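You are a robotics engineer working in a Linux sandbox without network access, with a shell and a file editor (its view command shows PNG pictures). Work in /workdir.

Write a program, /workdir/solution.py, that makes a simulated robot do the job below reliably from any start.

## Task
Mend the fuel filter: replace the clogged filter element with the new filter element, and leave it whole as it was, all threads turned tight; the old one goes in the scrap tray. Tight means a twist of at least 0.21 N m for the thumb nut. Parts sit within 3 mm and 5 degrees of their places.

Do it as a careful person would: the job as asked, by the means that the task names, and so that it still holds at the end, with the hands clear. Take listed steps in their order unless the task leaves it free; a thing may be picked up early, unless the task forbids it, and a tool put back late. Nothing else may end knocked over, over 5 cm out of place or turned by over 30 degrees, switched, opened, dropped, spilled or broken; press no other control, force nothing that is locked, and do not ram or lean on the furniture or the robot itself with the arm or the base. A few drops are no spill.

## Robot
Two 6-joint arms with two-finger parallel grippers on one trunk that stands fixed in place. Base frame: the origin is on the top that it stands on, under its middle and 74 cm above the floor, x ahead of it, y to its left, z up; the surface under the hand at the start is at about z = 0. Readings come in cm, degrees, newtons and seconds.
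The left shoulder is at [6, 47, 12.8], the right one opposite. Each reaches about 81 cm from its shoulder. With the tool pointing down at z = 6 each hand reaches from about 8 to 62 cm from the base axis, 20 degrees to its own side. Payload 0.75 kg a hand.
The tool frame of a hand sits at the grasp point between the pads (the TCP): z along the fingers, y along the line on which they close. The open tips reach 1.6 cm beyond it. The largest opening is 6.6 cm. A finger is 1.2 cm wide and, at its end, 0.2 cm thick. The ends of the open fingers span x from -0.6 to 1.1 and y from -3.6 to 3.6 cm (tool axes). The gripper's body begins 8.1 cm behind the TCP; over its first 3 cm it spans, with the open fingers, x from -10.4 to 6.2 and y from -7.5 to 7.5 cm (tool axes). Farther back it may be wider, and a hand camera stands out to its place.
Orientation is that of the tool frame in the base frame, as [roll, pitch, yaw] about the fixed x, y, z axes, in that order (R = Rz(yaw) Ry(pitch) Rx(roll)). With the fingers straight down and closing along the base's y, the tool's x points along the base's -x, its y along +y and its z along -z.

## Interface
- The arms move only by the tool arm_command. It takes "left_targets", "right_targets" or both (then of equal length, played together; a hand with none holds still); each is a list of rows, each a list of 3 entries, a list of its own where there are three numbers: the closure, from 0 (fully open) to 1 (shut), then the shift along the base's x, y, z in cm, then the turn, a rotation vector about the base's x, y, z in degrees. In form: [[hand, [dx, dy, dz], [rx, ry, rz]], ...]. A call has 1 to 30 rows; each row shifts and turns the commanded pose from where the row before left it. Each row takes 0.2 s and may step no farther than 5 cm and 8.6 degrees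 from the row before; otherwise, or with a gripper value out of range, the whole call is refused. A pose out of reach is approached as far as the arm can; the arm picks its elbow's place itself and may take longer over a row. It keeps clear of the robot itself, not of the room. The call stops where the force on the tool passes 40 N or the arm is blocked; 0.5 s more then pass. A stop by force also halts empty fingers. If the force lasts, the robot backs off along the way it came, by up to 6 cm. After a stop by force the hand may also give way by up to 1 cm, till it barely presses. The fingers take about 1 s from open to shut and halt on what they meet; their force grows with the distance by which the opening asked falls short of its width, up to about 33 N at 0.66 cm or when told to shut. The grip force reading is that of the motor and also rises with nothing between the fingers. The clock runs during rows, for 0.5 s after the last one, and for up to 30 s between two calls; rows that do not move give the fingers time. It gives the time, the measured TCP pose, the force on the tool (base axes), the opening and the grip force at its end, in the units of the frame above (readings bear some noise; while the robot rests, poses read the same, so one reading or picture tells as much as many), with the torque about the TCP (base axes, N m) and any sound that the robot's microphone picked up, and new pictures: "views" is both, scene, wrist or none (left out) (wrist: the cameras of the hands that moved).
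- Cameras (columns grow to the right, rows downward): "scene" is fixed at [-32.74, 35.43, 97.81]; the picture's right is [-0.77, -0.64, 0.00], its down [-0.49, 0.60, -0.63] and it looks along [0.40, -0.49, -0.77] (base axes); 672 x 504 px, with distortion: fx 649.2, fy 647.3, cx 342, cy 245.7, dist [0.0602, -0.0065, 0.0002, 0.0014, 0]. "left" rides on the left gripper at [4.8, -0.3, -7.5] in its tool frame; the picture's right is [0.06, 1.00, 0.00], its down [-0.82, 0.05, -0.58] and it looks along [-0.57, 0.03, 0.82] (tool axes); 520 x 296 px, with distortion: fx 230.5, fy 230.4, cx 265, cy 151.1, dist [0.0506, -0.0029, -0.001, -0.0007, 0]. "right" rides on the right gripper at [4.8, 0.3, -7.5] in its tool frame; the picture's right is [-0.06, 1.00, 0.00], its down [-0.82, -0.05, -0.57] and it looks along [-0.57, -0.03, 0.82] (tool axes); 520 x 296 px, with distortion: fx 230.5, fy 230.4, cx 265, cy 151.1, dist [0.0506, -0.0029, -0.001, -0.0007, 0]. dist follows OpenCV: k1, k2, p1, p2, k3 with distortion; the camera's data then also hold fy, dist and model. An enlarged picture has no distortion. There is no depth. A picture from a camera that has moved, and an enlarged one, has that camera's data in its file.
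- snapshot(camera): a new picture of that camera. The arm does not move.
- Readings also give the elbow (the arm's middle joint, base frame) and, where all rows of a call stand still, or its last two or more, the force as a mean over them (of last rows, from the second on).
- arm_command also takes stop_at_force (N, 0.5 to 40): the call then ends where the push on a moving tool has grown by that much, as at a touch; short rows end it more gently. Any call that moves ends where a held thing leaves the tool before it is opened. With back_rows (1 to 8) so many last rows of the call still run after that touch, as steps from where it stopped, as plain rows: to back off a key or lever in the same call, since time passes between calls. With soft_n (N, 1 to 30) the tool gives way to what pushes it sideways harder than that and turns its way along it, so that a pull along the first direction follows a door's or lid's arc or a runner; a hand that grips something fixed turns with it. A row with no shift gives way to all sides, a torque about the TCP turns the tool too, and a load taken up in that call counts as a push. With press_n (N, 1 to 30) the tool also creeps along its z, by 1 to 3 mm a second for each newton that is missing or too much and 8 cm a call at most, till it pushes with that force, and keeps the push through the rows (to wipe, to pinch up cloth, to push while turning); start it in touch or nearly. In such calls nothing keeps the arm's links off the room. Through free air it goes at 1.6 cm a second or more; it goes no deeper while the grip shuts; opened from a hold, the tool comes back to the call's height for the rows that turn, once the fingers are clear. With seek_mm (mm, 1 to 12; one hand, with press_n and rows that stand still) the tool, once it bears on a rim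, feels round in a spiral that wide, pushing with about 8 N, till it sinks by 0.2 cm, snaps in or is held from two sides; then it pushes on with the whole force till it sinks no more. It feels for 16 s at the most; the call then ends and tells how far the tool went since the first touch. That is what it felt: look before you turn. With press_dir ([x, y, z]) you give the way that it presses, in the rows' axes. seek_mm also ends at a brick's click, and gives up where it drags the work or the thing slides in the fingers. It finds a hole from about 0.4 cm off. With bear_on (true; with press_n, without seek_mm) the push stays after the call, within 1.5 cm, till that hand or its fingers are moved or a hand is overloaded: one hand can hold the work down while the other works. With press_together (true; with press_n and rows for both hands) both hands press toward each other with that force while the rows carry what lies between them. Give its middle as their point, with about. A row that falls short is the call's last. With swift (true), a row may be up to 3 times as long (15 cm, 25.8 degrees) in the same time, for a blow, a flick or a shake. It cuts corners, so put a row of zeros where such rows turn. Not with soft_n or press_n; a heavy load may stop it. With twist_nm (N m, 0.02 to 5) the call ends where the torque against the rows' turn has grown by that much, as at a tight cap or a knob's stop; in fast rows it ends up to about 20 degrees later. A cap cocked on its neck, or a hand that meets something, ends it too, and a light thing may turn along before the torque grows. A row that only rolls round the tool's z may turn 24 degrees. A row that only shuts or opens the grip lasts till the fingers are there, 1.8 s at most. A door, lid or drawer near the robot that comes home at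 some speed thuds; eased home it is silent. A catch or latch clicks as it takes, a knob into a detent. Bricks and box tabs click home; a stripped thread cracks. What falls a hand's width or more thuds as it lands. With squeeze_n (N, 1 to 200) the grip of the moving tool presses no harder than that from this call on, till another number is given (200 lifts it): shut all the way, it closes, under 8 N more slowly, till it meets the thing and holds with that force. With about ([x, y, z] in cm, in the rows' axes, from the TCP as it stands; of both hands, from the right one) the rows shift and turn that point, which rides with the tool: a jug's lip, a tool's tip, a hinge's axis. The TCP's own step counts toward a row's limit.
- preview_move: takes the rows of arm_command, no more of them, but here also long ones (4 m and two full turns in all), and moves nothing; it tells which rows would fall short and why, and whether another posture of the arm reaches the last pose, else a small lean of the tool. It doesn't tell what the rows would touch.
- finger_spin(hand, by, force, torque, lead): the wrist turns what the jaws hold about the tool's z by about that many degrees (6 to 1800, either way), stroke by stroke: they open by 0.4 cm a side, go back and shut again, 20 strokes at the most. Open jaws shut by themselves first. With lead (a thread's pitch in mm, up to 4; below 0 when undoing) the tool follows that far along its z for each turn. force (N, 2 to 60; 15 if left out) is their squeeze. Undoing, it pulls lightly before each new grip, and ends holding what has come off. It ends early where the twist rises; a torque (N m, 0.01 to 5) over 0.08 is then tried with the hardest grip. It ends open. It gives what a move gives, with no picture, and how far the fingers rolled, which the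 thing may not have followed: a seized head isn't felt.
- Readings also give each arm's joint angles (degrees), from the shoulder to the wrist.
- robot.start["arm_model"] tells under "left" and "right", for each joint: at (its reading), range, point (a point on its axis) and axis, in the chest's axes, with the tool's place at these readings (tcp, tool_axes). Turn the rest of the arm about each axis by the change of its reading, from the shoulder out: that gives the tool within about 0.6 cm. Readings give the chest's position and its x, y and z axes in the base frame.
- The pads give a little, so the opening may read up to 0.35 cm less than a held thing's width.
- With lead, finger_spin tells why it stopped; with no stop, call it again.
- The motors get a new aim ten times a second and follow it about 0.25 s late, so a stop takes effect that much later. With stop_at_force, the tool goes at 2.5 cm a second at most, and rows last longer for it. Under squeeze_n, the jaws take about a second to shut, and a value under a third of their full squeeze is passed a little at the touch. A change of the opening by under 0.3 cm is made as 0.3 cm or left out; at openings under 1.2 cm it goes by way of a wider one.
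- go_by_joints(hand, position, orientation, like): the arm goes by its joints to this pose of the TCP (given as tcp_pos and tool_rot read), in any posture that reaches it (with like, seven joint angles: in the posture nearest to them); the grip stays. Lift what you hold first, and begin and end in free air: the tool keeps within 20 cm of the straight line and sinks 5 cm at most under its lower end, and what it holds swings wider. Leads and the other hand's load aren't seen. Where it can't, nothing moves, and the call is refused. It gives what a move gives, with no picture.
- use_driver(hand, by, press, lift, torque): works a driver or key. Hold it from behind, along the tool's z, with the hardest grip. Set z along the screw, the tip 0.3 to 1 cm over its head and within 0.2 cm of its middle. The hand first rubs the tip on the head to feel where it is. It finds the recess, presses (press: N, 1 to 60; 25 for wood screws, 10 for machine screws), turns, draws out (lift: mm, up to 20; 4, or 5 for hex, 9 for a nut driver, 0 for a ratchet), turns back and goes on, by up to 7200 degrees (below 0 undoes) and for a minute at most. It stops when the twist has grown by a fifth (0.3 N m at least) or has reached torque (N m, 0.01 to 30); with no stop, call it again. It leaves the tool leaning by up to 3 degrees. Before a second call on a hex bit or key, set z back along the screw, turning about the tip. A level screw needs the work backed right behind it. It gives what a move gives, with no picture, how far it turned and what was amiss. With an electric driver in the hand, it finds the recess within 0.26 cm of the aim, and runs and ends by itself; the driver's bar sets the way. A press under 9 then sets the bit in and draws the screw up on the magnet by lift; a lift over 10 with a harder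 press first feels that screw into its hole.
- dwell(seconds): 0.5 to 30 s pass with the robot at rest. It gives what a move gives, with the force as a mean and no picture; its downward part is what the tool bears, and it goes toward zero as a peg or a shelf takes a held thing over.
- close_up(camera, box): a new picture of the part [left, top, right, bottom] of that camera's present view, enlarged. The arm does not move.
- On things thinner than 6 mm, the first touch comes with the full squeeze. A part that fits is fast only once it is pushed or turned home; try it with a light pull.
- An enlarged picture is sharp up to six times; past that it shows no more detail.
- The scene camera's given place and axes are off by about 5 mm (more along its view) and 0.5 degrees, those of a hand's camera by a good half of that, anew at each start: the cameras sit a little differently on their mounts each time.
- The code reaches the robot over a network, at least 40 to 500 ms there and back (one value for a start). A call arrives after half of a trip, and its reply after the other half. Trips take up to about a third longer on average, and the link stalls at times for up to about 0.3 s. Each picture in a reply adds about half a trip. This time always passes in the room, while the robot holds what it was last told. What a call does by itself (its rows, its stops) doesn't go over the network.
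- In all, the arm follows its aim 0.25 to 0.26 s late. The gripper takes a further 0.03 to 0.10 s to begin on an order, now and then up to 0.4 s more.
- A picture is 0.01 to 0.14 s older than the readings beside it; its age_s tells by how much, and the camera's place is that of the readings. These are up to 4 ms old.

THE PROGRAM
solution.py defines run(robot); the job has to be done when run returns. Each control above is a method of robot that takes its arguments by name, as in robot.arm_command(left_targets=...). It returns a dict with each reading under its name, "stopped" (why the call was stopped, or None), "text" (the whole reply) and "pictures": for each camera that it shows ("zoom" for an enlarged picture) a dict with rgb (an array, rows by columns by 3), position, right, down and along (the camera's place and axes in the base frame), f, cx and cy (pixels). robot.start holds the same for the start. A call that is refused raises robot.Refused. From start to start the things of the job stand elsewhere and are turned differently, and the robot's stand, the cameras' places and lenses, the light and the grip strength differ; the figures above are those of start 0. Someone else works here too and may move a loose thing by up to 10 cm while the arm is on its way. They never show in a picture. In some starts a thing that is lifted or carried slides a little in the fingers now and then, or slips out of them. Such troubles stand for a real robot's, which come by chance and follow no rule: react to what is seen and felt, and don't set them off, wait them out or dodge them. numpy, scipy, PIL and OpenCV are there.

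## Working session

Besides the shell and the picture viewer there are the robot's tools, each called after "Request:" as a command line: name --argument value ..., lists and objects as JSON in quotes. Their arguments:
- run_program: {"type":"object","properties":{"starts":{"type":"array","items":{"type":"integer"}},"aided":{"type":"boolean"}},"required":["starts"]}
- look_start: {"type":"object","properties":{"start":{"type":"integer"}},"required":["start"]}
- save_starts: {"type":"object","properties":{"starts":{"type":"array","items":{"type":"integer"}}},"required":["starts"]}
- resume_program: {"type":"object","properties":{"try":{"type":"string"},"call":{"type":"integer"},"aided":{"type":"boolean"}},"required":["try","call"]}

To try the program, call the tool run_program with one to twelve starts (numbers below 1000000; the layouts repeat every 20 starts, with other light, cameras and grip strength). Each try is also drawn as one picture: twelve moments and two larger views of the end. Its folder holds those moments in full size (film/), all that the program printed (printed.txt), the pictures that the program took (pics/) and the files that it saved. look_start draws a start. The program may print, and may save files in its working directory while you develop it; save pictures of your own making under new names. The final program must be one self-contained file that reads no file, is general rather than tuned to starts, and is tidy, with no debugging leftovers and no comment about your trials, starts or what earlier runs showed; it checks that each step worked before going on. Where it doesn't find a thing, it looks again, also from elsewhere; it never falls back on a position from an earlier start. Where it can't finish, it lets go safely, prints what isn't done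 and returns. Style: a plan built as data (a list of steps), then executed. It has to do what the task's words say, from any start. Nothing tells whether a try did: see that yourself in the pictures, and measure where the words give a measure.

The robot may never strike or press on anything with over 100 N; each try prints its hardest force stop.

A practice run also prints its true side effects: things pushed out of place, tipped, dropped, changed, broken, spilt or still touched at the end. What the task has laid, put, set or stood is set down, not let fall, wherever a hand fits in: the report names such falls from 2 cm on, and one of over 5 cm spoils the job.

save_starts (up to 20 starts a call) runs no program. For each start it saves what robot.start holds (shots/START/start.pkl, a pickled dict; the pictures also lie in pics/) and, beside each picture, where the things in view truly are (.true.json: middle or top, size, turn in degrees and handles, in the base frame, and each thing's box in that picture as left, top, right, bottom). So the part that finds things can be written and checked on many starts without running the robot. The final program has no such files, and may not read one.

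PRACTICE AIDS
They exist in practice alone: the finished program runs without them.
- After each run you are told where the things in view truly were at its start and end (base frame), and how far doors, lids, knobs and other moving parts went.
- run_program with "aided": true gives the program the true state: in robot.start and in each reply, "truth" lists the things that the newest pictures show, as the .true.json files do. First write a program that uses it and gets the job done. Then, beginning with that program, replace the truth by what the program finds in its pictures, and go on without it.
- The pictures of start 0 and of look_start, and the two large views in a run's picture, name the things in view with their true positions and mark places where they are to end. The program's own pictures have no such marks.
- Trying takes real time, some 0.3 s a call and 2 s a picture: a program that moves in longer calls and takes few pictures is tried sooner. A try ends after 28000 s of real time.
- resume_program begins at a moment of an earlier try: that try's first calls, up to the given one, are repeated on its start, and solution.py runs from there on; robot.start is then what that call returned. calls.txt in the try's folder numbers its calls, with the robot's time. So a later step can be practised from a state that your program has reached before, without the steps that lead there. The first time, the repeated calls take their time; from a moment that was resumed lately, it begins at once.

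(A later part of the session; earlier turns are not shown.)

```bash
cd /workdir && cat src/35_finding.py src/40_arm.py src/45_eyes.py
```

```text
# ---------------------------------------------------------------- finding things on the table

PLAIN, BLACK, YELLOW, RED, UNSEEN = range(5)
TABLE_LOW, TABLE_HIGH = np.array([-15.0, -62.0]), np.array([60.0, 62.0])


def drum(radius, low, high):
    """Points that enclose a cylinder."""
    angles = np.arange(16) * np.pi / 8
    return np.vstack([Lathe.spun((radius, z), angles) for z in (low, high)])


def block(x, y, low, high):
    return np.array([(a, b, z) for a in (-x, x) for b in (-y, y) for z in (low, high)])


def table_grid(low, high, cell, z=0.0):
    x, y = np.meshgrid(*(np.arange(a, b, cell) for a, b in zip(low, high)), indexing="ij")
    return np.dstack([x, y, np.full_like(x, z)])


def top_view(view, image, grid, unseen):
    """What an image of the view shows at each point of a grid."""
    pixels = view.pixels(grid)
    ahead = view.depth(grid) > 0.55 * norm(grid - view.eye, axis=-1)
    values = cv2.remap(image, *pixels.astype(np.float32).transpose(2, 0, 1), cv2.INTER_NEAREST)
    return np.where(view.shows(pixels) & ahead, values, unseen).astype(np.uint8)


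def balanced(view):
    """The picture's colours as shares of the bare table's."""
    grid = table_grid((0, -45), (40, 45), 1.0)
    seen = top_view(view, np.ones_like(view.blind), grid, 0) > 0
    colours = view.sample(view.colour, view.pixels(grid))[seen] if seen.sum() > 200 else view.colour.reshape(-1, 3)
    light = colours.mean(1)
    return view.colour / np.median(colours[light > 0.6 * np.percentile(light, 90)], axis=0)


def colour_classes(view):
    red, green, blue = balanced(view).transpose(2, 0, 1)
    return np.select([(red > 2 * green) & (red > 0.22), (red + green > 3.1 * blue + 0.08) & (red > 0.9 * green),
                      red + green + blue < 1.25], [RED, YELLOW, BLACK], PLAIN).astype(np.uint8)


def stencil(eye, pieces, pose, level, cell):
    """The colour classes of a thing and of a margin round it, as the eye sees them against a level."""
    outlines = []
    for points, colour in sorted(((apply(pose, points), colour) for points, colour in pieces),
                                 key=lambda piece: (piece[0].mean(0) - eye) @ pose[:3, 2] *
                                 np.sign((eye - pose[:3, 3]) @ pose[:3, 2])):
        cast = eye[:2] + (points[:, :2] - eye[:2]) * ((eye[2] - level) / (eye[2] - points[:, 2]))[:, None]
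        outlines.append(((cast - pose[:2, 3]) / cell, colour))
    half = int(max(abs(points).max() for points, _ in outlines)) + 6
    image = np.full((2 * half + 1,) * 2, UNSEEN, np.uint8)
    for points, colour in outlines:
        cv2.fillConvexPoly(image, cv2.convexHull(((points[:, ::-1] + half) * 16).astype(np.int32)), colour, shift=4)
    distance = cv2.distanceTransform((image == UNSEEN).astype(np.uint8), cv2.DIST_L2, 3)
    return image, (distance > 1) & (distance < 4.5)


Match = namedtuple("Match", "score pose")


def matches(view, pieces, postures, low=TABLE_LOW, high=TABLE_HIGH):
    """The places where a thing of these coloured pieces may be, best first, with a score up to 1."""
    classes, found = colour_classes(view), []
    cell, reach = 0.3, 11
    for posture in postures:
        heights = np.vstack([apply(posture, points) for points, _ in pieces])[:, 2]
        level = heights.mean()
        if view.eye[2] < heights.max() + 6:
            continue
        for tile in table_grid(low + reach * cell, high + reach * cell, 2 * reach * cell).reshape(-1, 3):
            if not top_view(view, np.ones_like(classes), (tile + (0, 0, level))[None, None], 0).all():
                continue
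            image, margin = stencil(view.eye, pieces, shift(*tile) @ posture, level, cell)
            span = (len(image) // 2 + reach) * cell
            middle = tile[:2] + posture[:2, 3]
            seen = top_view(view, classes, table_grid(middle - span, middle + span + cell / 2, cell, level), UNSEEN)
            tests = [(image == colour, seen == colour) for colour in np.unique(image) if colour != UNSEEN]
            tests.append((margin, ~np.isin(seen, [colour for _, colour in pieces])))
            shares = [cv2.matchTemplate(np.float32(np.where(seen == UNSEEN, 0.4, right)),
                                        np.float32(where / where.sum()), cv2.TM_CCORR) for where, right in tests]
            scores = np.prod(np.maximum(shares, 0), axis=0) ** (2 / len(shares))
            best = np.unravel_index(scores.argmax(), scores.shape)
            found.append(Match(scores[best], shift(*tile) @ shift(*(np.array(best) - reach) * cell) @ posture))
    return distinct(found)


def distinct(found):
    """The best matches that lie apart from each other."""
    kept = []
    for match in sorted(found, key=lambda match: -match.score):
        if match.score > 0.2 and all(norm(match.pose[:2, 3] - other.pose[:2, 3]) > 4 for other in kept):
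            kept.append(match)
    return kept


FILTER_PIECES = [(block(6.5, 5, 0, 0.6), BLACK), (drum(3.7, 0.6, 10.8), BLACK),
                 (drum(1.6, 10.8, 13.2), BLACK), (drum(1.6, 13.2, 14.4), YELLOW)]
NEW_PIECES = [(drum(2.7, 0, 0.3), BLACK), (drum(2.65, 0.3, 7.9), YELLOW), (drum(2.7, 7.9, 8.2), BLACK)]
TRAY_PIECES = [(block(7.5, 6.5, 0, 3.5), RED)]


class Table:
    """Where the pictures have shown bare table."""

    CELL = 0.5

    def __init__(self):
        self.grid = table_grid(TABLE_LOW, TABLE_HIGH, self.CELL)
        self.bare = np.zeros(self.grid.shape[:2], np.uint8)

    def add(self, view):
        colour = balanced(view)
        light = colour.mean(2) + 0.01
        relief = cv2.morphologyEx(light, cv2.MORPH_GRADIENT, np.ones((3, 3)))
        even = (light > 0.5) & (np.ptp(colour, axis=2) < 0.13 * light) & (relief < 0.09 * light)
        seen = top_view(view, cv2.erode(np.uint8(even), np.ones((3, 3))), self.grid, 0)
        self.bare |= cv2.morphologyEx(seen, cv2.MORPH_OPEN, cv2.getStructuringElement(cv2.MORPH_ELLIPSE, (11, 11)))

    def room(self, points):
        """How far each point is from the bare table's border; below 0 outside it."""
        inside, outside = (cv2.distanceTransform(cells, cv2.DIST_L2, 5) for cells in (self.bare, 1 - self.bare))
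        index = ((np.asarray(points)[..., :2] - TABLE_LOW) / self.CELL).round().astype(int)
        index = np.clip(index, 0, np.array(self.bare.shape) - 1)
        return (inside - outside)[index[..., 0], index[..., 1]] * self.CELL
# ---------------------------------------------------------------- arms

JOINTS = [0, 1, 3, 4, 5, 6]
OPEN_WIDTH = 6.6
STILL = np.array([0.06, 0.12, 0.15, 0.12, 0.15, 0.2])


class Arm:
    """One arm, driven in true poses.

    Its joints read off by `offsets`, and friction keeps each `slack` behind its aim.
    Both are learnt while it works.
    """

    def __init__(self, link, side):
        self.link, self.side = link, side
        start = link.reply
        model = start["arm_model"][side]
        chest = axes_frame(start["chest axes"], start["chest position"])
        self.zero = np.array(model["at"])[JOINTS]
        self.limits = np.array(model["range"])[JOINTS]
        self.points = apply(chest, model["point"])[JOINTS]
        self.axes = unit(np.array(model["axis"])[JOINTS] @ chest[:3, :3].T)
        self.home = chest @ axes_frame(model["tool_axes"], model["tcp"])
        self.shoulder = self.points[1]
        self.wrist = apply(inv(self.home), self.points[4])
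        self.span = norm(self.points[2] - self.shoulder) + norm(self.points[4] - self.points[2])
        self.offsets = np.zeros(6)
        self.slack = np.array([0.25, 0.7, 0.6, 0.2, 0.15, 0.3])
        self.way, self.bias = np.zeros(6), np.zeros(6)
        self.mount = inv(self.reading()) @ given_pose(link.robot.start["pictures"][side])
        self.aim = self.holding(self.joints())
        self.closure = 0.0

    def value(self, name):
        return np.array(self.link.reply[f"{self.side}_{name}"])

    def reading(self):
        rotation = Rotation.from_euler("xyz", self.value("tool_rot"), degrees=True)
        return frame(rotation.as_matrix(), self.value("tcp_pos"))

    def joints(self):
        """The joint readings, refined by the finer reading of the tool's place."""
        joints = self.value("joint angles")[JOINTS]
        pose, jacobian = self.chain(joints)
        weights = np.array([10, 10, 10, 1, 1, 1])
        rows = np.r_[jacobian * weights[:, None], np.eye(6)]
        errors = np.r_[change(pose, self.reading()) * weights, np.zeros(6)]
        return joints + np.linalg.lstsq(rows, errors, rcond=None)[0]

    def chain(self, joints):
        """The tool's pose and the arm's Jacobian at these joint angles."""
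        pose, axes, points = np.eye(4), [], []
        for axis, point, angle in zip(self.axes, self.points, joints - self.zero):
            axes.append(pose[:3, :3] @ axis)
            points.append(apply(pose, point))
            rotation = cv2.Rodrigues(axis * np.radians(angle))[0]
            pose = pose @ frame(rotation, point - rotation @ point)
        pose = pose @ self.home
        levers = np.radians(np.cross(axes, pose[:3, 3] - np.array(points)))
        return pose, np.c_[levers, axes].T

    def pose(self):
        return self.chain(self.joints() + self.offsets)[0]

    def holding(self, joints):
        """The command under which the arm, sagging at shoulder and elbow, rests at these readings."""
        reach = norm(apply(self.chain(joints)[0], self.wrist)[:2] - self.shoulder[:2])
        return self.chain(joints - np.array([0, 0.034 * reach - 0.55, 0.7, 0, 0, 0]))[0]

    def facing(self, place):
        return bearing(np.asarray(place)[:2] - self.shoulder[:2])

    def solve(self, pose, near=None, spare=0.5):
        """The joint readings at a pose, elbow up; None unless it is in reach with cm to spare."""
        wrist = apply(pose, self.wrist)
        if norm(wrist - self.shoulder) > self.span - spare:
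            return None
        if near is None:
            waist = wrap(self.facing(wrist) - self.facing(self.points[4])) * self.axes[0, 2]
            near = np.array([self.zero[0] + waist, 15, 70, 0, 80, 0])
            near[5] = to_vector(inv(self.chain(near)[0]) @ pose)[5] * np.sign(self.axes[5] @ self.home[:3, 2])
        joints = near
        for _ in range(25):
            reached, jacobian = self.chain(joints + self.offsets)
            error = change(reached, pose)
            if norm(error) < 0.01:
                inside = (joints > self.limits[:, 0] + 2) & (joints < self.limits[:, 1] - 2)
                return joints if inside.all() else None
            step = np.linalg.lstsq(jacobian, error, rcond=None)[0]
            joints = joints + step * min(1.0, 30 / abs(step).max())
        return None

    def play(self, aims, **options):
        """Command these poses, one a row. True if the arm went through all of them."""
        rows = []
        for aim in aims:
            step = change(self.aim, aim)
            count = int(max(norm(step[:3]) / 4.9, norm(step[3:]) / 8.4)) + 1
            rows += [[self.closure, (step[:3] / count).tolist(), (step[3:] / count).tolist()]] * count
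            self.aim = aim
        for first in range(0, len(rows), 30):
            targets = {f"{self.side}_targets": rows[first:first + 30]}
            if self.link.call("arm_command", **targets, **options)["stopped"]:
                self.aim = self.holding(self.joints())
                return False
        return True

    def drive(self, track, learn=True, **options):
        """Go through these joint readings, each joint's aim leading it by its slack."""
        aims, last, used = [], self.joints(), np.zeros(6, bool)
        for joints in track:
            moving = abs(joints - last) > STILL
            self.way = np.where(moving, np.sign(joints - last), self.way)
            last, used = np.where(moving, joints, last), used | moving
            aims.append(self.holding(joints + self.bias + self.way * self.slack))
        through = self.play(aims, **options)
        if through and learn:
            error = np.clip(self.joints() - track[-1], -0.5, 0.5)
            self.slack = np.clip(self.slack - 0.3 * error * self.way * used, 0.05, 1.5)
            self.bias = np.clip(self.bias - 0.3 * error, -0.8, 0.8)
        return through

    def follow(self, poses, **options):
        track = []
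        for pose in poses:
            track.append(self.solve(pose, track[-1] if track else self.joints()))
            if track[-1] is None:
                raise Trouble(f"the {self.side} arm cannot reach {pose[:3, 3].round(1)}")
        return self.drive(track, **options)

    def move(self, goal, pace=1.0, **options):
        """Go straight to goal, by pace cm a row. Returns how far from it the tool ends."""
        start = self.pose()
        step = change(start, goal)
        count = int(max(norm(step[:3]) / pace, norm(step[3:]) / 7)) + 1
        self.follow([changed(start, step * (k + 1) / count) for k in range(count)], **options)
        return change(goal, self.pose())

    def trim(self):
        """In free air, rock the joints ever less, so that they come to rest on their aim."""
        centre = self.joints() + self.bias
        pose, jacobian = self.chain(centre)
        way = np.sign(np.linalg.solve(jacobian, np.r_[0, 0, 0, heading(self.facing(pose[:3, 3]) + 45)]))
        sizes = [1.0, 1.0, -1.0, -1.0, 0.8, 0.8, -0.65, -0.65, 0.5, 0.5, -0.4, -0.4, 0.2, 0.0]
        self.play([self.holding(centre + size * way * (1.6 * self.slack + 0.3)) for size in sizes])
        self.aim, self.way, self.bias = self.holding(self.joints()), np.zeros(6), np.zeros(6)

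    def settle(self, goal, within=0.04):
        """Creep to a goal close by."""
        error = change(goal, self.pose())
        for _ in range(3):
            if norm(error[:3]) < within and norm(error[3:]) < 6 * within:
                break
            error = self.move(goal)
        return error



    def grip(self, width, **options):
        """Set the fingers to this opening; 0 shuts them. Returns the opening that they end at."""
        self.closure = float(np.clip(1 - width / OPEN_WIDTH, 0, 1))
        self.play([self.aim] * 2, **options)
        return float(self.value("width"))

    def roll(self, angle, pace=23.0, **options):
        """Roll about the tool's own axis. Returns how far the wrist went."""
        count, before = int(abs(angle) / pace) + 1, self.joints()[5]
        row = [self.closure, [0, 0, 0], (self.aim[:3, 2] * angle / count).tolist()]
        self.aim = self.aim @ turn(z=angle)
        if self.link.call("arm_command", **{f"{self.side}_targets": [row] * count}, **options)["stopped"]:
            self.aim = self.holding(self.joints())
        return self.joints()[5] - before
class Link:
    """The robot, with its newest readings."""

    def __init__(self, robot):
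        self.robot, self.reply = robot, dict(robot.start)

    def call(self, name, **arguments):
        try:
            reply = getattr(self.robot, name)(**arguments)
        except self.robot.Refused as refusal:
            raise Trouble(f"{name} was refused: {refusal}") from refusal
        self.reply.update(reply)
        return reply


class Camera:
    """The scene camera, or the one on an arm."""

    def __init__(self, link, arm=None):
        self.link, self.arm, self.name = link, arm, arm.side if arm else "scene"
        self.lens = link.robot.start["pictures"][self.name]

    def pose(self):
        return self.arm.pose() @ self.arm.mount if self.arm else given_pose(self.lens)

    def view(self, picture, fingers=False):
        view = View(picture, self.pose())
        if self.arm and not fingers:
            for side in (1, -1):
                view.blank(apply(self.arm.pose(), (FINGER + (0, self.arm.value("width") / 2, 0)) * (1, side, 1)))
        return view

    def look(self):
        return self.view(self.link.call("snapshot", camera=self.name)["pictures"][self.name])

    def look_at(self, points, fingers=False):
        """An enlarged picture that holds these points."""
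        whole = View(self.lens, self.pose())
        pixels = np.clip(whole.pixels(points), 0, whole.size)
        half = whole.size / 2 * np.clip((np.ptp(pixels, axis=0) / whole.size).max(), 1 / 5, 1)
        middle = np.clip((pixels.min(0) + pixels.max(0)) / 2, half, whole.size - half)
        box = np.r_[middle - half, middle + half].round().astype(int).tolist()
        return self.view(self.link.call("close_up", camera=self.name, box=box)["pictures"]["zoom"], fingers)


def around(pose, radius, low, high):
    """Points that enclose a cylinder about the pose's z."""
    angles = np.arange(12) * np.pi / 6
    return apply(pose, np.vstack([Lathe.spun((radius, z), angles) for z in (low, high)]))


Sighting = namedtuple("Sighting", "joints seen root")


class Calibration:
    """An arm's joint offsets, its camera's mount and the filter's place, from what that camera saw."""

    PIVOT = 10.0

    def __init__(self, arm, filter_pose):
        self.arm, self.filter = arm, filter_pose
        self.first_mount, self.first_filter, self.state = arm.mount, filter_pose, np.zeros(15)
        self.of_filter, self.of_fingers = [], []
        self.usual = [arm.solve(hand_pose(arm.shoulder * (1, 1, 0) + r * heading(arm.facing((20, 0))) + (0, 0, 14),
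                                          arm.facing((20, 0)))) for r in (35, 50)]

    def sighting(self, view, found, pivot, floor):
        """floor: the doubt, in cm and degrees, that is left however sharp the picture is."""
        doubt = inv(found.weight + 1e-3 * np.eye(6)) + np.diag(np.repeat(floor, 3) ** 2)
        return Sighting(self.arm.joints(), inv(view.pose) @ found.pose @ shift(z=pivot),
                        np.linalg.cholesky(inv(doubt)).T)

    def add_filter(self, view, found):
        self.of_filter.append(self.sighting(view, found, self.PIVOT, (0.02, 0.05)))
        self.solve()

    def add_fingers(self, view, found):
        self.of_fingers.append(self.sighting(view, found, 0.0, (0.02, 0.05)))
        self.solve()

    def unpack(self, state):
        place = shift(*state[12:14]) @ self.first_filter @ turn(z=state[14])
        return state[:6], self.first_mount @ from_vector(state[6:12]), place

    def misfit(self, state):
        offsets, mount, place = self.unpack(state)
        chain = self.arm.chain
        parts = [state / np.r_[4, 1, 1, 4, 1, 5, [0.25] * 3, [0.35] * 3, 1.5, 1.5, 10]]
        parts += [change(chain(joints)[0], chain(joints + offsets)[0])[:3] / 0.6 for joints in self.usual]
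        parts += [s.root @ to_vector(inv(mount @ s.seen)) for s in self.of_fingers]
        parts += [s.root @ to_vector(inv(chain(s.joints + offsets)[0] @ mount @ s.seen) @ place @ shift(z=self.PIVOT))
                  for s in self.of_filter]
        return np.concatenate(parts)

    def solve(self):
        self.state = least_squares(self.misfit, self.state, loss="soft_l1", f_scale=3.0, max_nfev=20).x
        self.arm.offsets, self.arm.mount, self.filter = self.unpack(self.state)
```

```bash
cd /workdir && for f in dbg lib res9 exp1 exp2 tfind; do echo "#### $f"; cat dev/$f.py; done; cat mont.py
```

```text
#### dbg
import time as _time, pickle as _pickle, os as _os
_LOG=open('log.txt','a'); np.set_printoptions(precision=2,suppress=True,linewidth=220)
_L={}
def log(*a): print(f"[{_L['link'].reply['clock']:.0f}s #{_L.get('n',0)}]" if 'link' in _L else '',*[round(float(x),2) if isinstance(x,(float,np.floating)) else x for x in a],file=_LOG,flush=True)
_call=Link.call
def _c(self,name,**k):
    _L['link']=self; _L['n']=_L.get('n',0)+1
    r=_call(self,name,**k)
    if r.get('stopped'): log('STOPPED',name,r['stopped'])
    for key in r:
        if 'sound' in key or 'heard' in key: log('SOUND',key,r[key])
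    if name not in('arm_command','close_up','snapshot','dwell'): log(name,k,[l for l in r['text'].split('\n') if not l.startswith(('left','right','chest','clock'))])
    if name in('close_up','snapshot'): _L['pic']=_L['n']
    return r
Link.call=_c
_fit=fit
def fit(view,model,pose,freedom,pivot=0.0,search=0.0,reach=0.4,others=()):
    f=_fit(view,model,pose,freedom,pivot,search,reach,others)
    _os.makedirs('fits',exist_ok=True); _L['k']=_L.get('k',0)+1; name=f"fits/{_L.get('pic',0):03d}_{_L['k']:03d}"
    im=np.ascontiguousarray(view.rgb[...,::-1]); rows=outline(view,model,f.pose,others)
    if len(rows):
        px,n=in_picture(view,rows,f.pose); off,cl=nearest_edges(view,px,n,rows[:,9],2.0); ok=view.shows(px)
        for p,o,c in zip(px[ok],off[ok],cl[ok]): cv2.circle(im,(int(round(p[0])),int(round(p[1]))),1,(0,255,0) if c>.15 and abs(o)<1.3 else (0,0,255),-1)
    cv2.putText(im,f'{f.support:.2f} {f.count}',(80,12),0,.4,(255,0,255)); cv2.imwrite(name+'.jpg',im)
    names={id(v):k for k,v in globals().items() if isinstance(v,(Lathe,Flat))}
    _pickle.dump(dict(pic=_L.get('pic',0),cam=view.pose,K=view.matrix,dist=view.distortion,blind=np.packbits(view.blind>0),model=[(names.get(id(s),'F'),z) for s,z in model],pose=pose,freedom=freedom,pivot=pivot,search=search,reach=reach,
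        others=[(names.get(id(s)),p) for s,p in others],out=f.pose,support=f.support,truth=_L['link'].reply.get('truth') if 'link' in _L else None),open(name+'.pkl','wb'))
    return f
def truth(name):
    for t in _L['link'].reply.get('truth',[]):
        if t['name']==name: return t
#### lib
import glob,json,pickle,os,sys
exec(''.join(open(f).read() for f in sorted(glob.glob('/workdir/src/*.py'))))
np.set_printoptions(precision=2,suppress=True,linewidth=200)
def load(png):
    j=json.load(open(png[:-4]+'.json')); j['rgb']=cv2.imread(png)[...,::-1].copy(); return j
#### res9
def boot(robot):
    s=_pickle.load(open('/workdir/shots/9/start.pkl','rb')); now=dict(robot.start)
    class R:
        start=s; Refused=robot.Refused
        def __getattr__(self,n): return getattr(robot,n)
    L=Link(R()); A=Arm(L,'right'); cam=Camera(L,A); scene=Camera(L); _L['link']=L
    st=np.array([ 0.6,0.77,-1.17,-1.46,0.11,0.67,0.07,0.1,0.07,-0.19,-0.23,-0.02])
    A.offsets=st[:6]; A.mount=A.mount@from_vector(st[6:]); L.reply.update(now); A.aim=A.holding(A.joints())
    F=shift(27.37,-14.71,0)@turn(z=-90)
    return L,A,cam,scene,F
def kit(L,A,cam,scene,F):
    y=A.facing(F[:3,3])
    def at(z,back=0,dy=0,tilt=0,off=(0,0)): return hand_pose(F[:3,3]-back*heading(y+dy)+(*off,z),y+dy,tilt)
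    def on(p,z,tilt=0): return hand_pose((*p,z),A.facing(p),tilt)
    def rep(tag): log(tag,A.pose()[:3,3],'z',np.degrees(A.pose()[:2,2]),'j6',A.joints()[5],A.value('contact_force'),A.value('moment'),A.value('width'),A.value('grip_force'))
    def tr(P,*names,lo=0,hi=15):
        scene.look_at(around(P,5,lo,hi))
        for n in names: log('   ',truth(n))
    def lower(f,z0,z1,step=.3,lim=6):
        for z in np.arange(z0,z1-.01,-step):
            A.move(f(z),.3,learn=False); rep(f'down {z:.1f}')
            if A.value('contact_force')[2]>lim: break
    return at,on,rep,tr,lower
#### exp1
def run(robot):
    L=Link(robot); A=Arm(L,'right'); cam=Camera(L,A); scene=Camera(L); _L['link']=L
    C=Calibration(A,shift(27.5,-15.3,0)@turn(z=-90)); y=A.facing(C.filter[:3,3])
    WHOLE=[(PLATE,0),(BOWL,0),(COVER,6.8),(NUT,12.6)]
    def at(z,back=0,dy=0): return hand_pose(C.filter[:3,3]-back*heading(y+dy)+(0,0,z),y+dy)
    def rep(tag): log(tag,change(at(0),A.pose()),A.value('contact_force'),A.value('moment'),A.value('width'),A.value('grip_force'))
    for k,(z,back,dy) in enumerate(((24,7,0),(20,3,-70),(20,3,70),(18,0,0))):
        A.move(at(z,back,dy),2.5,learn=False); A.play([A.aim]*2)
        v=cam.look_at(around(C.filter,8 if k==0 else 6,0,15))
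        f=fit(v,WHOLE,C.filter,[2,2,1,5,5,8] if k==0 else [.5,.5,.5,2,2,3],10,search=3 if k==0 else 1,reach=.8 if k==0 else .4); log('filter',f.support,f.count,change(C.filter,f.pose)); C.add_filter(v,f)
        if k in(0,3):
            v=cam.look_at(around(A.pose(),4.5,0,1.6),fingers=True); f=fit(v,[(finger_edges(A.value('width')),0)],A.pose(),[.3,.3,.3,.4,.4,.4],search=.5,reach=.3); log('fingers',f.support,f.count,to_vector(inv(A.pose())@f.pose)); C.add_fingers(v,f)
        log(C.state,C.filter[:3,3],abs(C.misfit(C.state)[21:]).max())
    A.trim(); A.move(at(17)); A.move(at(15.5),.4); A.move(at(14.6),.3); A.settle(at(14.6)); rep('at nut')
    scene.look_at(around(C.filter,5,10,17)); cam.look_at(around(C.filter,5,10,15))
    for k in range(3):
        r=L.call('finger_spin',hand='right',by=-1800,force=15,lead=-1.25); rep('spun'); log(r['text'] if k==0 else '', truth('thumb nut'))
        scene.look_at(around(C.filter,5,10,17)); log(truth('thumb nut'))
        if A.value('width')<3.6: break
#### exp2
def run(robot):
    L,A,cam,scene,F=boot(robot); y=A.facing(F[:3,3])
    def at(z,back=0,dy=0): return hand_pose(F[:3,3]-back*heading(y+dy)+(0,0,z),y+dy)
    def rep(tag): log(tag,change(at(0),A.pose()),'j6',A.joints()[5],A.value('contact_force'),A.value('moment'),A.value('width'),A.value('grip_force'))
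    def tr(*names):
        scene.look_at(around(F,5,10,18))
        for n in names: log('   ',truth(n))
    A.trim(); A.move(at(15.0),.3); A.settle(at(15.0)); rep('at nut')
    log('roll',A.roll(150-A.joints()[5])); rep('wound')
    for k in range(11):
        A.grip(0,squeeze_n=200 if k==0 else 12); rep('shut')
        if k==0: A.roll(-30,5); rep('cracked'); A.roll(-270)
        else: A.roll(-300)
        rep('turned')
        z=A.pose()[2,3]; low=A.aim
        A.play([shift(z=.4)@low,shift(z=.8)@low,shift(z=1.2)@low,shift(z=1.2)@low]); rep('pulled')
        tr('thumb nut','filter cover')
        if A.pose()[2,3]-z>.6: break
        A.play([shift(z=.1)@low]*2); rep('back')
        A.grip(4.6); A.roll(300); rep('wound')
    cam.look_at(around(A.pose(),3,0,3),fingers=True)
    p=A.pose(); A.move(shift(z=3)@p,.5); rep('up'); tr('thumb nut','filter cover'); cam.look()
#### tfind
exec(open('/workdir/dev/lib.py').read())
import time
def truths(n):
    T={}
    for c in ('scene','left','right'):
        for t in json.load(open(f'/workdir/shots/{n}/pics/000_{c}.true.json'))['things']: T[t['name']]=t
    return T
def views(n):
    s=pickle.load(open(f'/workdir/shots/{n}/start.pkl','rb'))
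    class R: start=s
    L=Link(R()); return [Camera(L).view(s['pictures']['scene'])]+[Camera(L,Arm(L,k)).view(s['pictures'][k]) for k in('left','right')]
if __name__=='__main__':
  for n in map(int,sys.argv[1:]):
    T=truths(n); V=views(n); t0=time.time(); o=f'{n:2d}'
    for name,pc,post in (('thumb nut',FILTER_PIECES,[turn(z=a) for a in range(0,180,30)]),('new filter element',NEW_PIECES,[np.eye(4)]),('scrap',TRAY_PIECES,[turn(z=a) for a in range(0,180,30)])):
        c=np.array(T[name].get('centre',T[name].get('top'))[:2]) if name in T else np.zeros(2)
        o+=' |'
        for v in V:
            M=matches(v,pc,post); d=[norm(m.pose[:2,3]-c) for m in M]
            g=[(m.score,e) for m,e in zip(M,d) if e<4]; b=[m.score for m,e in zip(M,d) if e>=4]
            o+=(f' {g[0][0]:.2f}({g[0][1]:.1f})' if g else ' ---------')+(f'/{b[0]:.2f}' if b else '/----')
    print(o,f'{time.time()-t0:.0f}s',flush=True)
import sys
from PIL import Image, ImageDraw
def mont(files, out, cols=2, scale=1.0):
    ims=[Image.open(f).convert('RGB') for f in files]
    ims=[i.resize((int(i.width*scale),int(i.height*scale)),Image.LANCZOS) if scale!=1 else i for i in ims]
    rows=[ims[i:i+cols] for i in range(0,len(ims),cols)]
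    W=max(sum(i.width for i in r) for r in rows); H=sum(max(i.height for i in r) for r in rows)
    M=Image.new('RGB',(W,H)); y=0; k=0; d=ImageDraw.Draw(M)
    for r in rows:
        x=0
        for i in r:
            M.paste(i,(x,y)); d.text((x+3,y+2),files[k].split('/')[-1][:-4],fill=(255,0,255)); x+=i.width; k+=1
        y+=max(i.height for i in r)
    M.save(out)
if __name__=='__main__':
    mont(sys.argv[3:],'/workdir/pics/m.png',int(sys.argv[1]),float(sys.argv[2]))
```

View /workdir/start0/pics/000_scene.png

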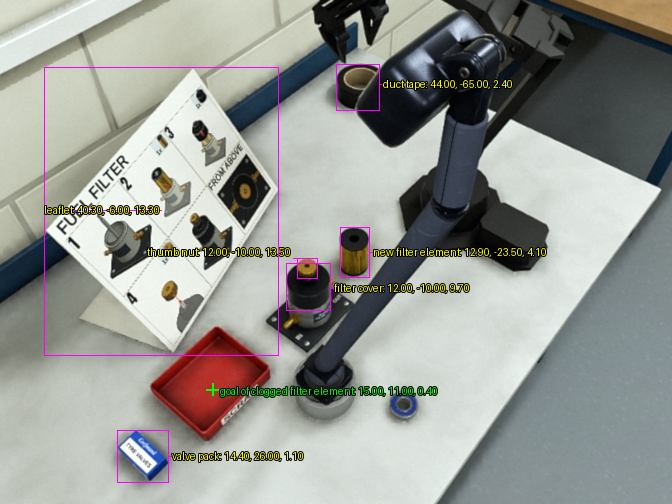

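```bash
cd /workdir && for f in exp5 exp6 exp7 exp8 exp9 lay; do echo "#### $f"; cat dev/$f.py; done; python3 dev/lay.py | head -70; cat shots/9/pics/000_scene.true.json | head -c 2500; ls runs/020_start9 runs/020_start9/film
```

```text
#### exp5
def run(robot):
    L,A,cam,scene,F=boot(robot); y=A.facing(F[:3,3]); A.closure=1.0
    def at(z,back=0,dy=0): return hand_pose(F[:3,3]-back*heading(y+dy)+(0,0,z),y+dy)
    def on(p,z): return hand_pose((*p,z),A.facing(p))
    def rep(tag): log(tag,A.pose()[:3,3],'z',np.degrees(A.pose()[:2,2]),A.value('contact_force'),A.value('moment'),A.value('width'),A.value('grip_force'))
    def tr(P,*names,lo=0,hi=15):
        scene.look_at(around(P,5,lo,hi))
        for n in names: log('   ',truth(n))
    def lower(p,z0,z1):
        for z in np.arange(z0,z1-.01,-.3): A.move(on(p,z),.3,learn=False); rep(f'down {z:.1f}')
    A.trim(); rep('trim'); A.move(at(22,0,90),2,learn=False); A.move(at(22),2,learn=False); rep('moved'); A.trim(); rep('trim')
    A.move(at(20,3),1); A.play([A.aim]*2); cam.look_at(around(F,4,9,14)); cam.look_at(around(A.pose(),3,0,3),fingers=True); tr(F,'thumb nut',lo=10,hi=20)
    N=(30,-28); A.move(on(N,22),3,learn=False); A.move(on(N,5),2,learn=False); A.move(on(N,4),.5); rep('over'); lower(N,3.5,1.7); tr(shift(*N),'thumb nut',hi=5)
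    A.grip(6.6); rep('open'); A.move(on(N,8),1,learn=False); A.play([A.aim]*2); cam.look(); tr(shift(*N),'thumb nut',hi=5)
    A.move(on(N,20),3,learn=False); A.move(at(20),2,learn=False); A.trim(); A.move(at(14),.6); A.move(at(12.7),.3); A.settle(at(12.7)); rep('at neck')
    A.grip(0,squeeze_n=200); rep('shut')
    for z in (13.2,13.8,14.5,15.5,17,19,21,23): A.move(at(z),.3,learn=False); rep(f'up {z}')
    tr(F,'filter cover','clogged filter element',hi=22); cam.look(); 
    K=(27,-38); A.move(on(K,23),2,learn=False); A.move(on(K,9),2,learn=False); A.move(on(K,8),.5); lower(K,7.2,5.1); tr(shift(*K),'filter cover',hi=6)
    A.grip(6.6); A.move(on(K,12),1,learn=False); A.play([A.aim]*2); cam.look(); A.move(on(K,21),2,learn=False)
    for z,b,dy in ((20,6,0),(18,0,0),(17,5,-60)):
        A.move(at(z,b,dy),2,learn=False); A.play([A.aim]*2); cam.look_at(around(F,4.5,5,14))
    tr(F,'filter cover','clogged filter element',lo=4)
    log(L.reply['truth'])
#### exp6
def run(robot):
    L,A,cam,scene,F=boot(robot); y=A.facing(F[:3,3]); A.closure=0.0
    def at(z,back=0,dy=0,tilt=0): return hand_pose(F[:3,3]-back*heading(y+dy)+(0,0,z),y+dy,tilt)
    def on(p,z,tilt=0): return hand_pose((*p,z),A.facing(p),tilt)
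    def rep(tag): log(tag,A.pose()[:3,3],'z',np.degrees(A.pose()[:2,2]),A.value('contact_force'),A.value('moment'),A.value('width'),A.value('grip_force'))
    def tr(P,*names,lo=0,hi=15):
        scene.look_at(around(P,5,lo,hi))
        for n in names: log('   ',truth(n))
    def lower(f,z0,z1,step=.3):
        for z in np.arange(z0,z1-.01,-step):
            A.move(f(z),.3,learn=False); rep(f'down {z:.1f}')
            if A.value('contact_force')[2]>6: break
    A.trim(); A.move(at(17,0,0,25),1,learn=False); A.move(at(12,0,0,25),.5); A.move(at(10.2,0,0,25),.3); A.settle(at(10.2,0,0,25)); rep('at old')
    A.grip(0,squeeze_n=20); rep('shut')
    for z in (10.7,11.4,13,17,21,24.5): A.move(at(z,0,0,25),.3,learn=False); rep(f'up {z}')
    tr(F,'clogged filter element',lo=0,hi=24); cam.look()
    T=(29,3); A.move(on(T,24.5,25),2,learn=False); A.move(on(T,11,25),2,learn=False); lower(lambda z:on(T,z,25),10,8); tr(shift(*T),'clogged filter element',hi=10)
    A.grip(6.6); A.move(on(T,14,25),1,learn=False); A.move(on(T,22,10),2,learn=False); tr(shift(*T),'clogged filter element',hi=10)
    for z,b,dy in ((22,6,0),(18,-2,0),(17,5,-60),(14,6,0)):
        A.move(at(z,b,dy),2,learn=False); A.play([A.aim]*2); cam.look_at(around(F,4.5,3,14)); _pickle.dump(cam.pose(),open(f'cam{_L["n"]}.pkl','wb'))
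    A.move(at(20,6),2,learn=False); E=(16.6,-24.3); A.move(on(E,20),2,learn=False); A.move(on(E,13),2,learn=False); A.play([A.aim]*2); cam.look()
    scene.look_at(around(F,4,5,14)); scene.look_at(around(F,2,11,14))
    A.move(on(E,9.5),.5); A.move(on(E,8.3),.3); A.settle(on(E,8.3)); A.grip(0,squeeze_n=200); rep('shut')
    A.move(on(E,24.5),1,learn=False); cam.look(); A.move(at(24.5),1,learn=False); A.trim(); A.move(at(23.5),.3); A.settle(at(23.5)); cam.look(); tr(F,'new filter element',lo=10,hi=24)
#### exp7
def run(robot):
    L,A,cam,scene,F=boot(robot); at,on,rep,tr,lower=kit(L,A,cam,scene,F); A.closure=1.0
    A.trim(); A.move(at(23),.3); lower(at,22.6,21,.4); lower(at,20,13,1); lower(at,12.6,9.5,.3,10); tr(F,'new filter element',lo=4)
    A.grip(6.6); rep('open'); A.move(at(17),.6,learn=False); tr(F,'new filter element',lo=4); A.move(at(20,6),1,learn=False); A.play([A.aim]*2); cam.look_at(around(F,4.5,5,14))
    K=(26.95,-37.9); A.move(on(K,20),2,learn=False); A.move(on(K,9),1,learn=False); A.trim(); A.move(on(K,7),.5); A.move(on(K,5.9),.3); A.settle(on(K,5.9)); A.grip(0,squeeze_n=200); rep('shut')
    A.move(on(K,22),1,learn=False); A.move(at(22),1,learn=False); A.trim(); A.move(at(21),.3); A.settle(at(21)); tr(F,'filter cover',lo=10,hi=22)
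    lower(at,20.6,17,.6); lower(at,16.6,11.8,.3,10); tr(F,'filter cover',lo=4); A.grip(6.6); rep('open'); A.move(at(17),.6,learn=False); tr(F,'filter cover',lo=4)
    N=(29.65,-28.15); A.move(at(20),1,learn=False); A.move(on(N,20),2,learn=False); A.move(on(N,5),1,learn=False); A.trim(); A.move(on(N,3.5),.5); A.move(on(N,2.4),.3); A.settle(on(N,2.4)); A.grip(0,squeeze_n=200); rep('shut')
    A.move(on(N,18),1,learn=False); A.move(at(18),1,learn=False); A.move(at(18,0,140),1,learn=False); A.trim(); A.move(at(17,0,140),.3); A.settle(at(17,0,140)); rep('over'); tr(F,'thumb nut',lo=10,hi=18); cam.look_at(around(A.pose(),3,0,3),fingers=True)
#### exp8
def run(robot):
    L,A,cam,scene,F=boot(robot); at,on,rep,tr,lower=kit(L,A,cam,scene,F); A.closure=1.0
    f=lambda z: at(z,0,140)
    lower(f,16.7,15,.2,4); tr(F,'thumb nut',lo=10,hi=18); cam.look_at(around(A.pose(),3,0,3),fingers=True)
    for k in range(12):
        if k==0:
            for _ in range(6): A.roll(48,12,twist_nm=.12); rep('turn'); tr(F,'thumb nut',lo=10,hi=18)
        else:
            d=A.roll(290,23,twist_nm=.12); rep(f'turned {d:.0f}'); tr(F,'thumb nut',lo=10,hi=18)
            if d<270: break
        low=A.aim
        if k<2:
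            A.play([shift(z=.5)@low,shift(z=1)@low,shift(z=1.4)@low,shift(z=1.4)@low]); rep('pulled'); A.play([low]*2)
        A.grip(4.6); A.play([shift(z=.3 if k==0 else -.1)@low]); A.roll(-140-A.joints()[5]); A.grip(0); rep('shut')
    A.grip(4.6); A.roll(-100-A.joints()[5]); A.grip(0); rep('shut')
    for k in range(24):
        d=A.roll(5,2.5); rep(f'tight {d:.1f}')
        if k%4==3: tr(F,'thumb nut',lo=10,hi=18)
#### exp9
def run(robot):
    L,A,cam,scene,F=boot(robot); at,on,rep,tr,lower=kit(L,A,cam,scene,F); A.closure=0.0
    A.grip(6.6); A.play([shift(z=2)@A.aim,shift(z=4)@A.aim]); A.trim(); A.move(at(18),.5); A.trim(); A.move(at(16),.5); A.move(at(14.9),.3); A.settle(at(14.9)); A.grip(0,squeeze_n=200); rep('shut'); tr(F,'thumb nut',lo=10,hi=18)
    for k in range(14):
        d=A.roll(-2.5,2.5); rep(f'undo {d:.1f}')
        if k%3==2: tr(F,'thumb nut',lo=10,hi=18)
    for k in range(20):
        d=A.roll(2.5,2.5); rep(f'tight {d:.1f}')
        if k%3==2: tr(F,'thumb nut',lo=10,hi=18)
#### lay
exec(open('/workdir/dev/lib.py').read())
im=np.full((4*330,5*330,3),255,np.uint8)
for n in range(20):
    T={}
    for c in ('scene','left','right'):
        for t in json.load(open(f'/workdir/shots/{n}/pics/000_{c}.true.json'))['things']: T[t['name']]=t
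    s=pickle.load(open(f'/workdir/shots/{n}/start.pkl','rb'))
    o=np.array([(n%5)*330+165,(n//5)*330+225]); P=lambda p:tuple((o+np.array([-p[1],-p[0]])*2.9).round().astype(int).tolist())
    cv2.putText(im,str(n),tuple((o+(-155,-205)).tolist()),0,.7,(0,0,0),2)
    for k,t in T.items():
        c=np.array(t.get('centre',t.get('top'))[:2]); sz=np.array(t['size'][:2])/2
        col={'leaflet':(200,100,0),'scrap':(0,0,255),'new filter element':(0,180,220)}.get(k,(0,0,0))
        pts=[c+heading(t['yaw'])[:2]*a*sz[0]+heading(t['yaw']+90)[:2]*b*sz[1] for a,b in((1,1),(1,-1),(-1,-1),(-1,1))]
        cv2.polylines(im,[np.array([P(p) for p in pts])],True,col,2)
    for p,r in(((0,0),4.5),((6,47),7),((6,-47),7)): cv2.circle(im,P(p),int(r*2.9),(120,120,120),-1)
    for sd in('left','right'): cv2.drawMarker(im,P(s[sd+'_tcp_pos']),(0,160,0),0,10,2)
    e=s['pictures']['scene']['position']; print(n,[k for k in ('new filter element','thumb nut','scrap','leaflet') if k not in T],np.round(e),s['left_tcp_pos'],s['right_tcp_pos'])
    cv2.rectangle(im,tuple((o-(165,225)).tolist()),tuple((o+(165,105)).tolist()),(0,0,0),1)
cv2.imwrite('/workdir/pics/m.png',im)
0 [] [-33.  35.  98.] [29.98, 46.94, 32.4] [27.98, -41.81, 32.4]
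1 [] [14. 78. 62.] [28.59, 20.94, 29.26] [27.75, -7.68, 29.07]
2 [] [-20. -45.  61.] [29.83, 19.21, 31.53] [27.87, -7.25, 29.13]
3 [] [-15.  63.  94.] [30.04, 47.01, 32.43] [31.07, -28.08, 31.73]
4 [] [-15. -56.  91.] [29.5, 19.62, 29.24] [30.02, -47.04, 32.43]
5 [] [-19.  64.  91.] [30.04, 46.91, 32.44] [33.06, -36.99, 32.93]
6 [] [-28.  58.  62.] [29.59, 19.5, 29.2] [28.38, -4.89, 29.12]
7 [] [-41.  62.  75.] [39.61, 46.92, 28.59] [36.38, -37.91, 29.32]
8 [] [-34. -62.  76.] [30.01, 46.96, 32.4] [33.14, -40.63, 31.39]
9 [] [-33. -54.  69.] [29.98, 46.93, 32.36] [29.58, -29.64, 31.83]
10 [] [-27. -47.  43.] [30.38, 18.23, 29.22] [28.21, -5.73, 29.11]
11 [] [-26. -85. 132.] [31.04, 17.06, 29.21] [27.72, -7.87, 29.08]
12 [] [-55. -45.  90.] [28.15, 21.53, 29.27] [27.93, -7.03, 29.13]
13 [] [-39. -41.  89.] [39.62, 46.87, 28.77] [35.66, -40.54, 29.41]
14 ['leaflet'] [-50. -47.  82.] [29.98, 46.91, 32.38] [27.96, -43.02, 35.14]
15 [] [-45. -52.  66.] [30.04, 47.14, 34.04] [27.11, -31.9, 34.53]
16 [] [-38. -52.  79.] [39.65, 47.05, 28.67] [35.15, -36.59, 29.32]
17 ['leaflet'] [-21. -38.  88.] [30.03, 47.03, 32.38] [25.84, -32.99, 34.93]
18 [] [-26. -57.  73.] [30.0, 47.04, 32.41] [26.91, -32.11, 35.29]
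19 ['leaflet'] [ 44. -45.  77.] [32.03, 26.99, 29.27] [28.17, -5.86, 29.07]
{"time_s": 0.0, "things": [{"name": "new filter element", "centre": [16.3, -24.6, 4.1], "size": [5.4, 5.4, 8.2], "yaw": 92.0, "tilt": 0, "foot_top_z": [0.0, 8.2], "box": [395, 385, 445, 466]}, {"name": "filter cover", "centre": [27.0, -15.0, 9.7], "size": [7.4, 7.4, 5.8], "yaw": -90.0, "tilt": 0, "foot_top_z": [6.8, 12.6], "box": [380, 292, 437, 348]}, {"name": "thumb nut", "centre": [27.0, -15.0, 13.5], "size": [3.2, 3.2, 1.8], "yaw": -90.0, "tilt": 0, "foot_top_z": [12.6, 14.4], "box": [398, 279, 424, 301]}, {"name": "scrap", "top": [30.0, 6.0, 0.4], "size": [14.4, 12.4], "yaw": -90.0}, {"name": "leaflet", "centre": [53.7, -14.4, 13.3], "size": [42.0, 19.3, 26.5], "yaw": -93.0, "tilt": 0, "foot_top_z": [0.0, 26.5], "box": [364, 86, 685, 371]}, {"name": "valve pack", "centre": [29.4, 21.0, 1.1], "size": [7.0, 3.6, 2.2], "yaw": 180.0, "tilt": 0, "foot_top_z": [0.0, 2.2], "box": [221, 241, 265, 277]}, {"name": "ball bearing", "centre": [3.4, -11.0, 0.7], "size": [4.7, 4.7, 1.4], "yaw": -97.0, "tilt": 0, "foot_top_z": [0.0, 1.4], "box": [246, 432, 285, 470]}]}runs/020_start9:
calls.txt
film
film.png
log.txt
pics
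printed.txt
solution.py

runs/020_start9/film:
00_328s.png
01_346s.png
02_365s.png
03_386s.png
04_406s.png
05_427s.png
06_478s.png
07_506s.png
08_535s.png
09_564s.png
10_594s.png
11_604s.png
```

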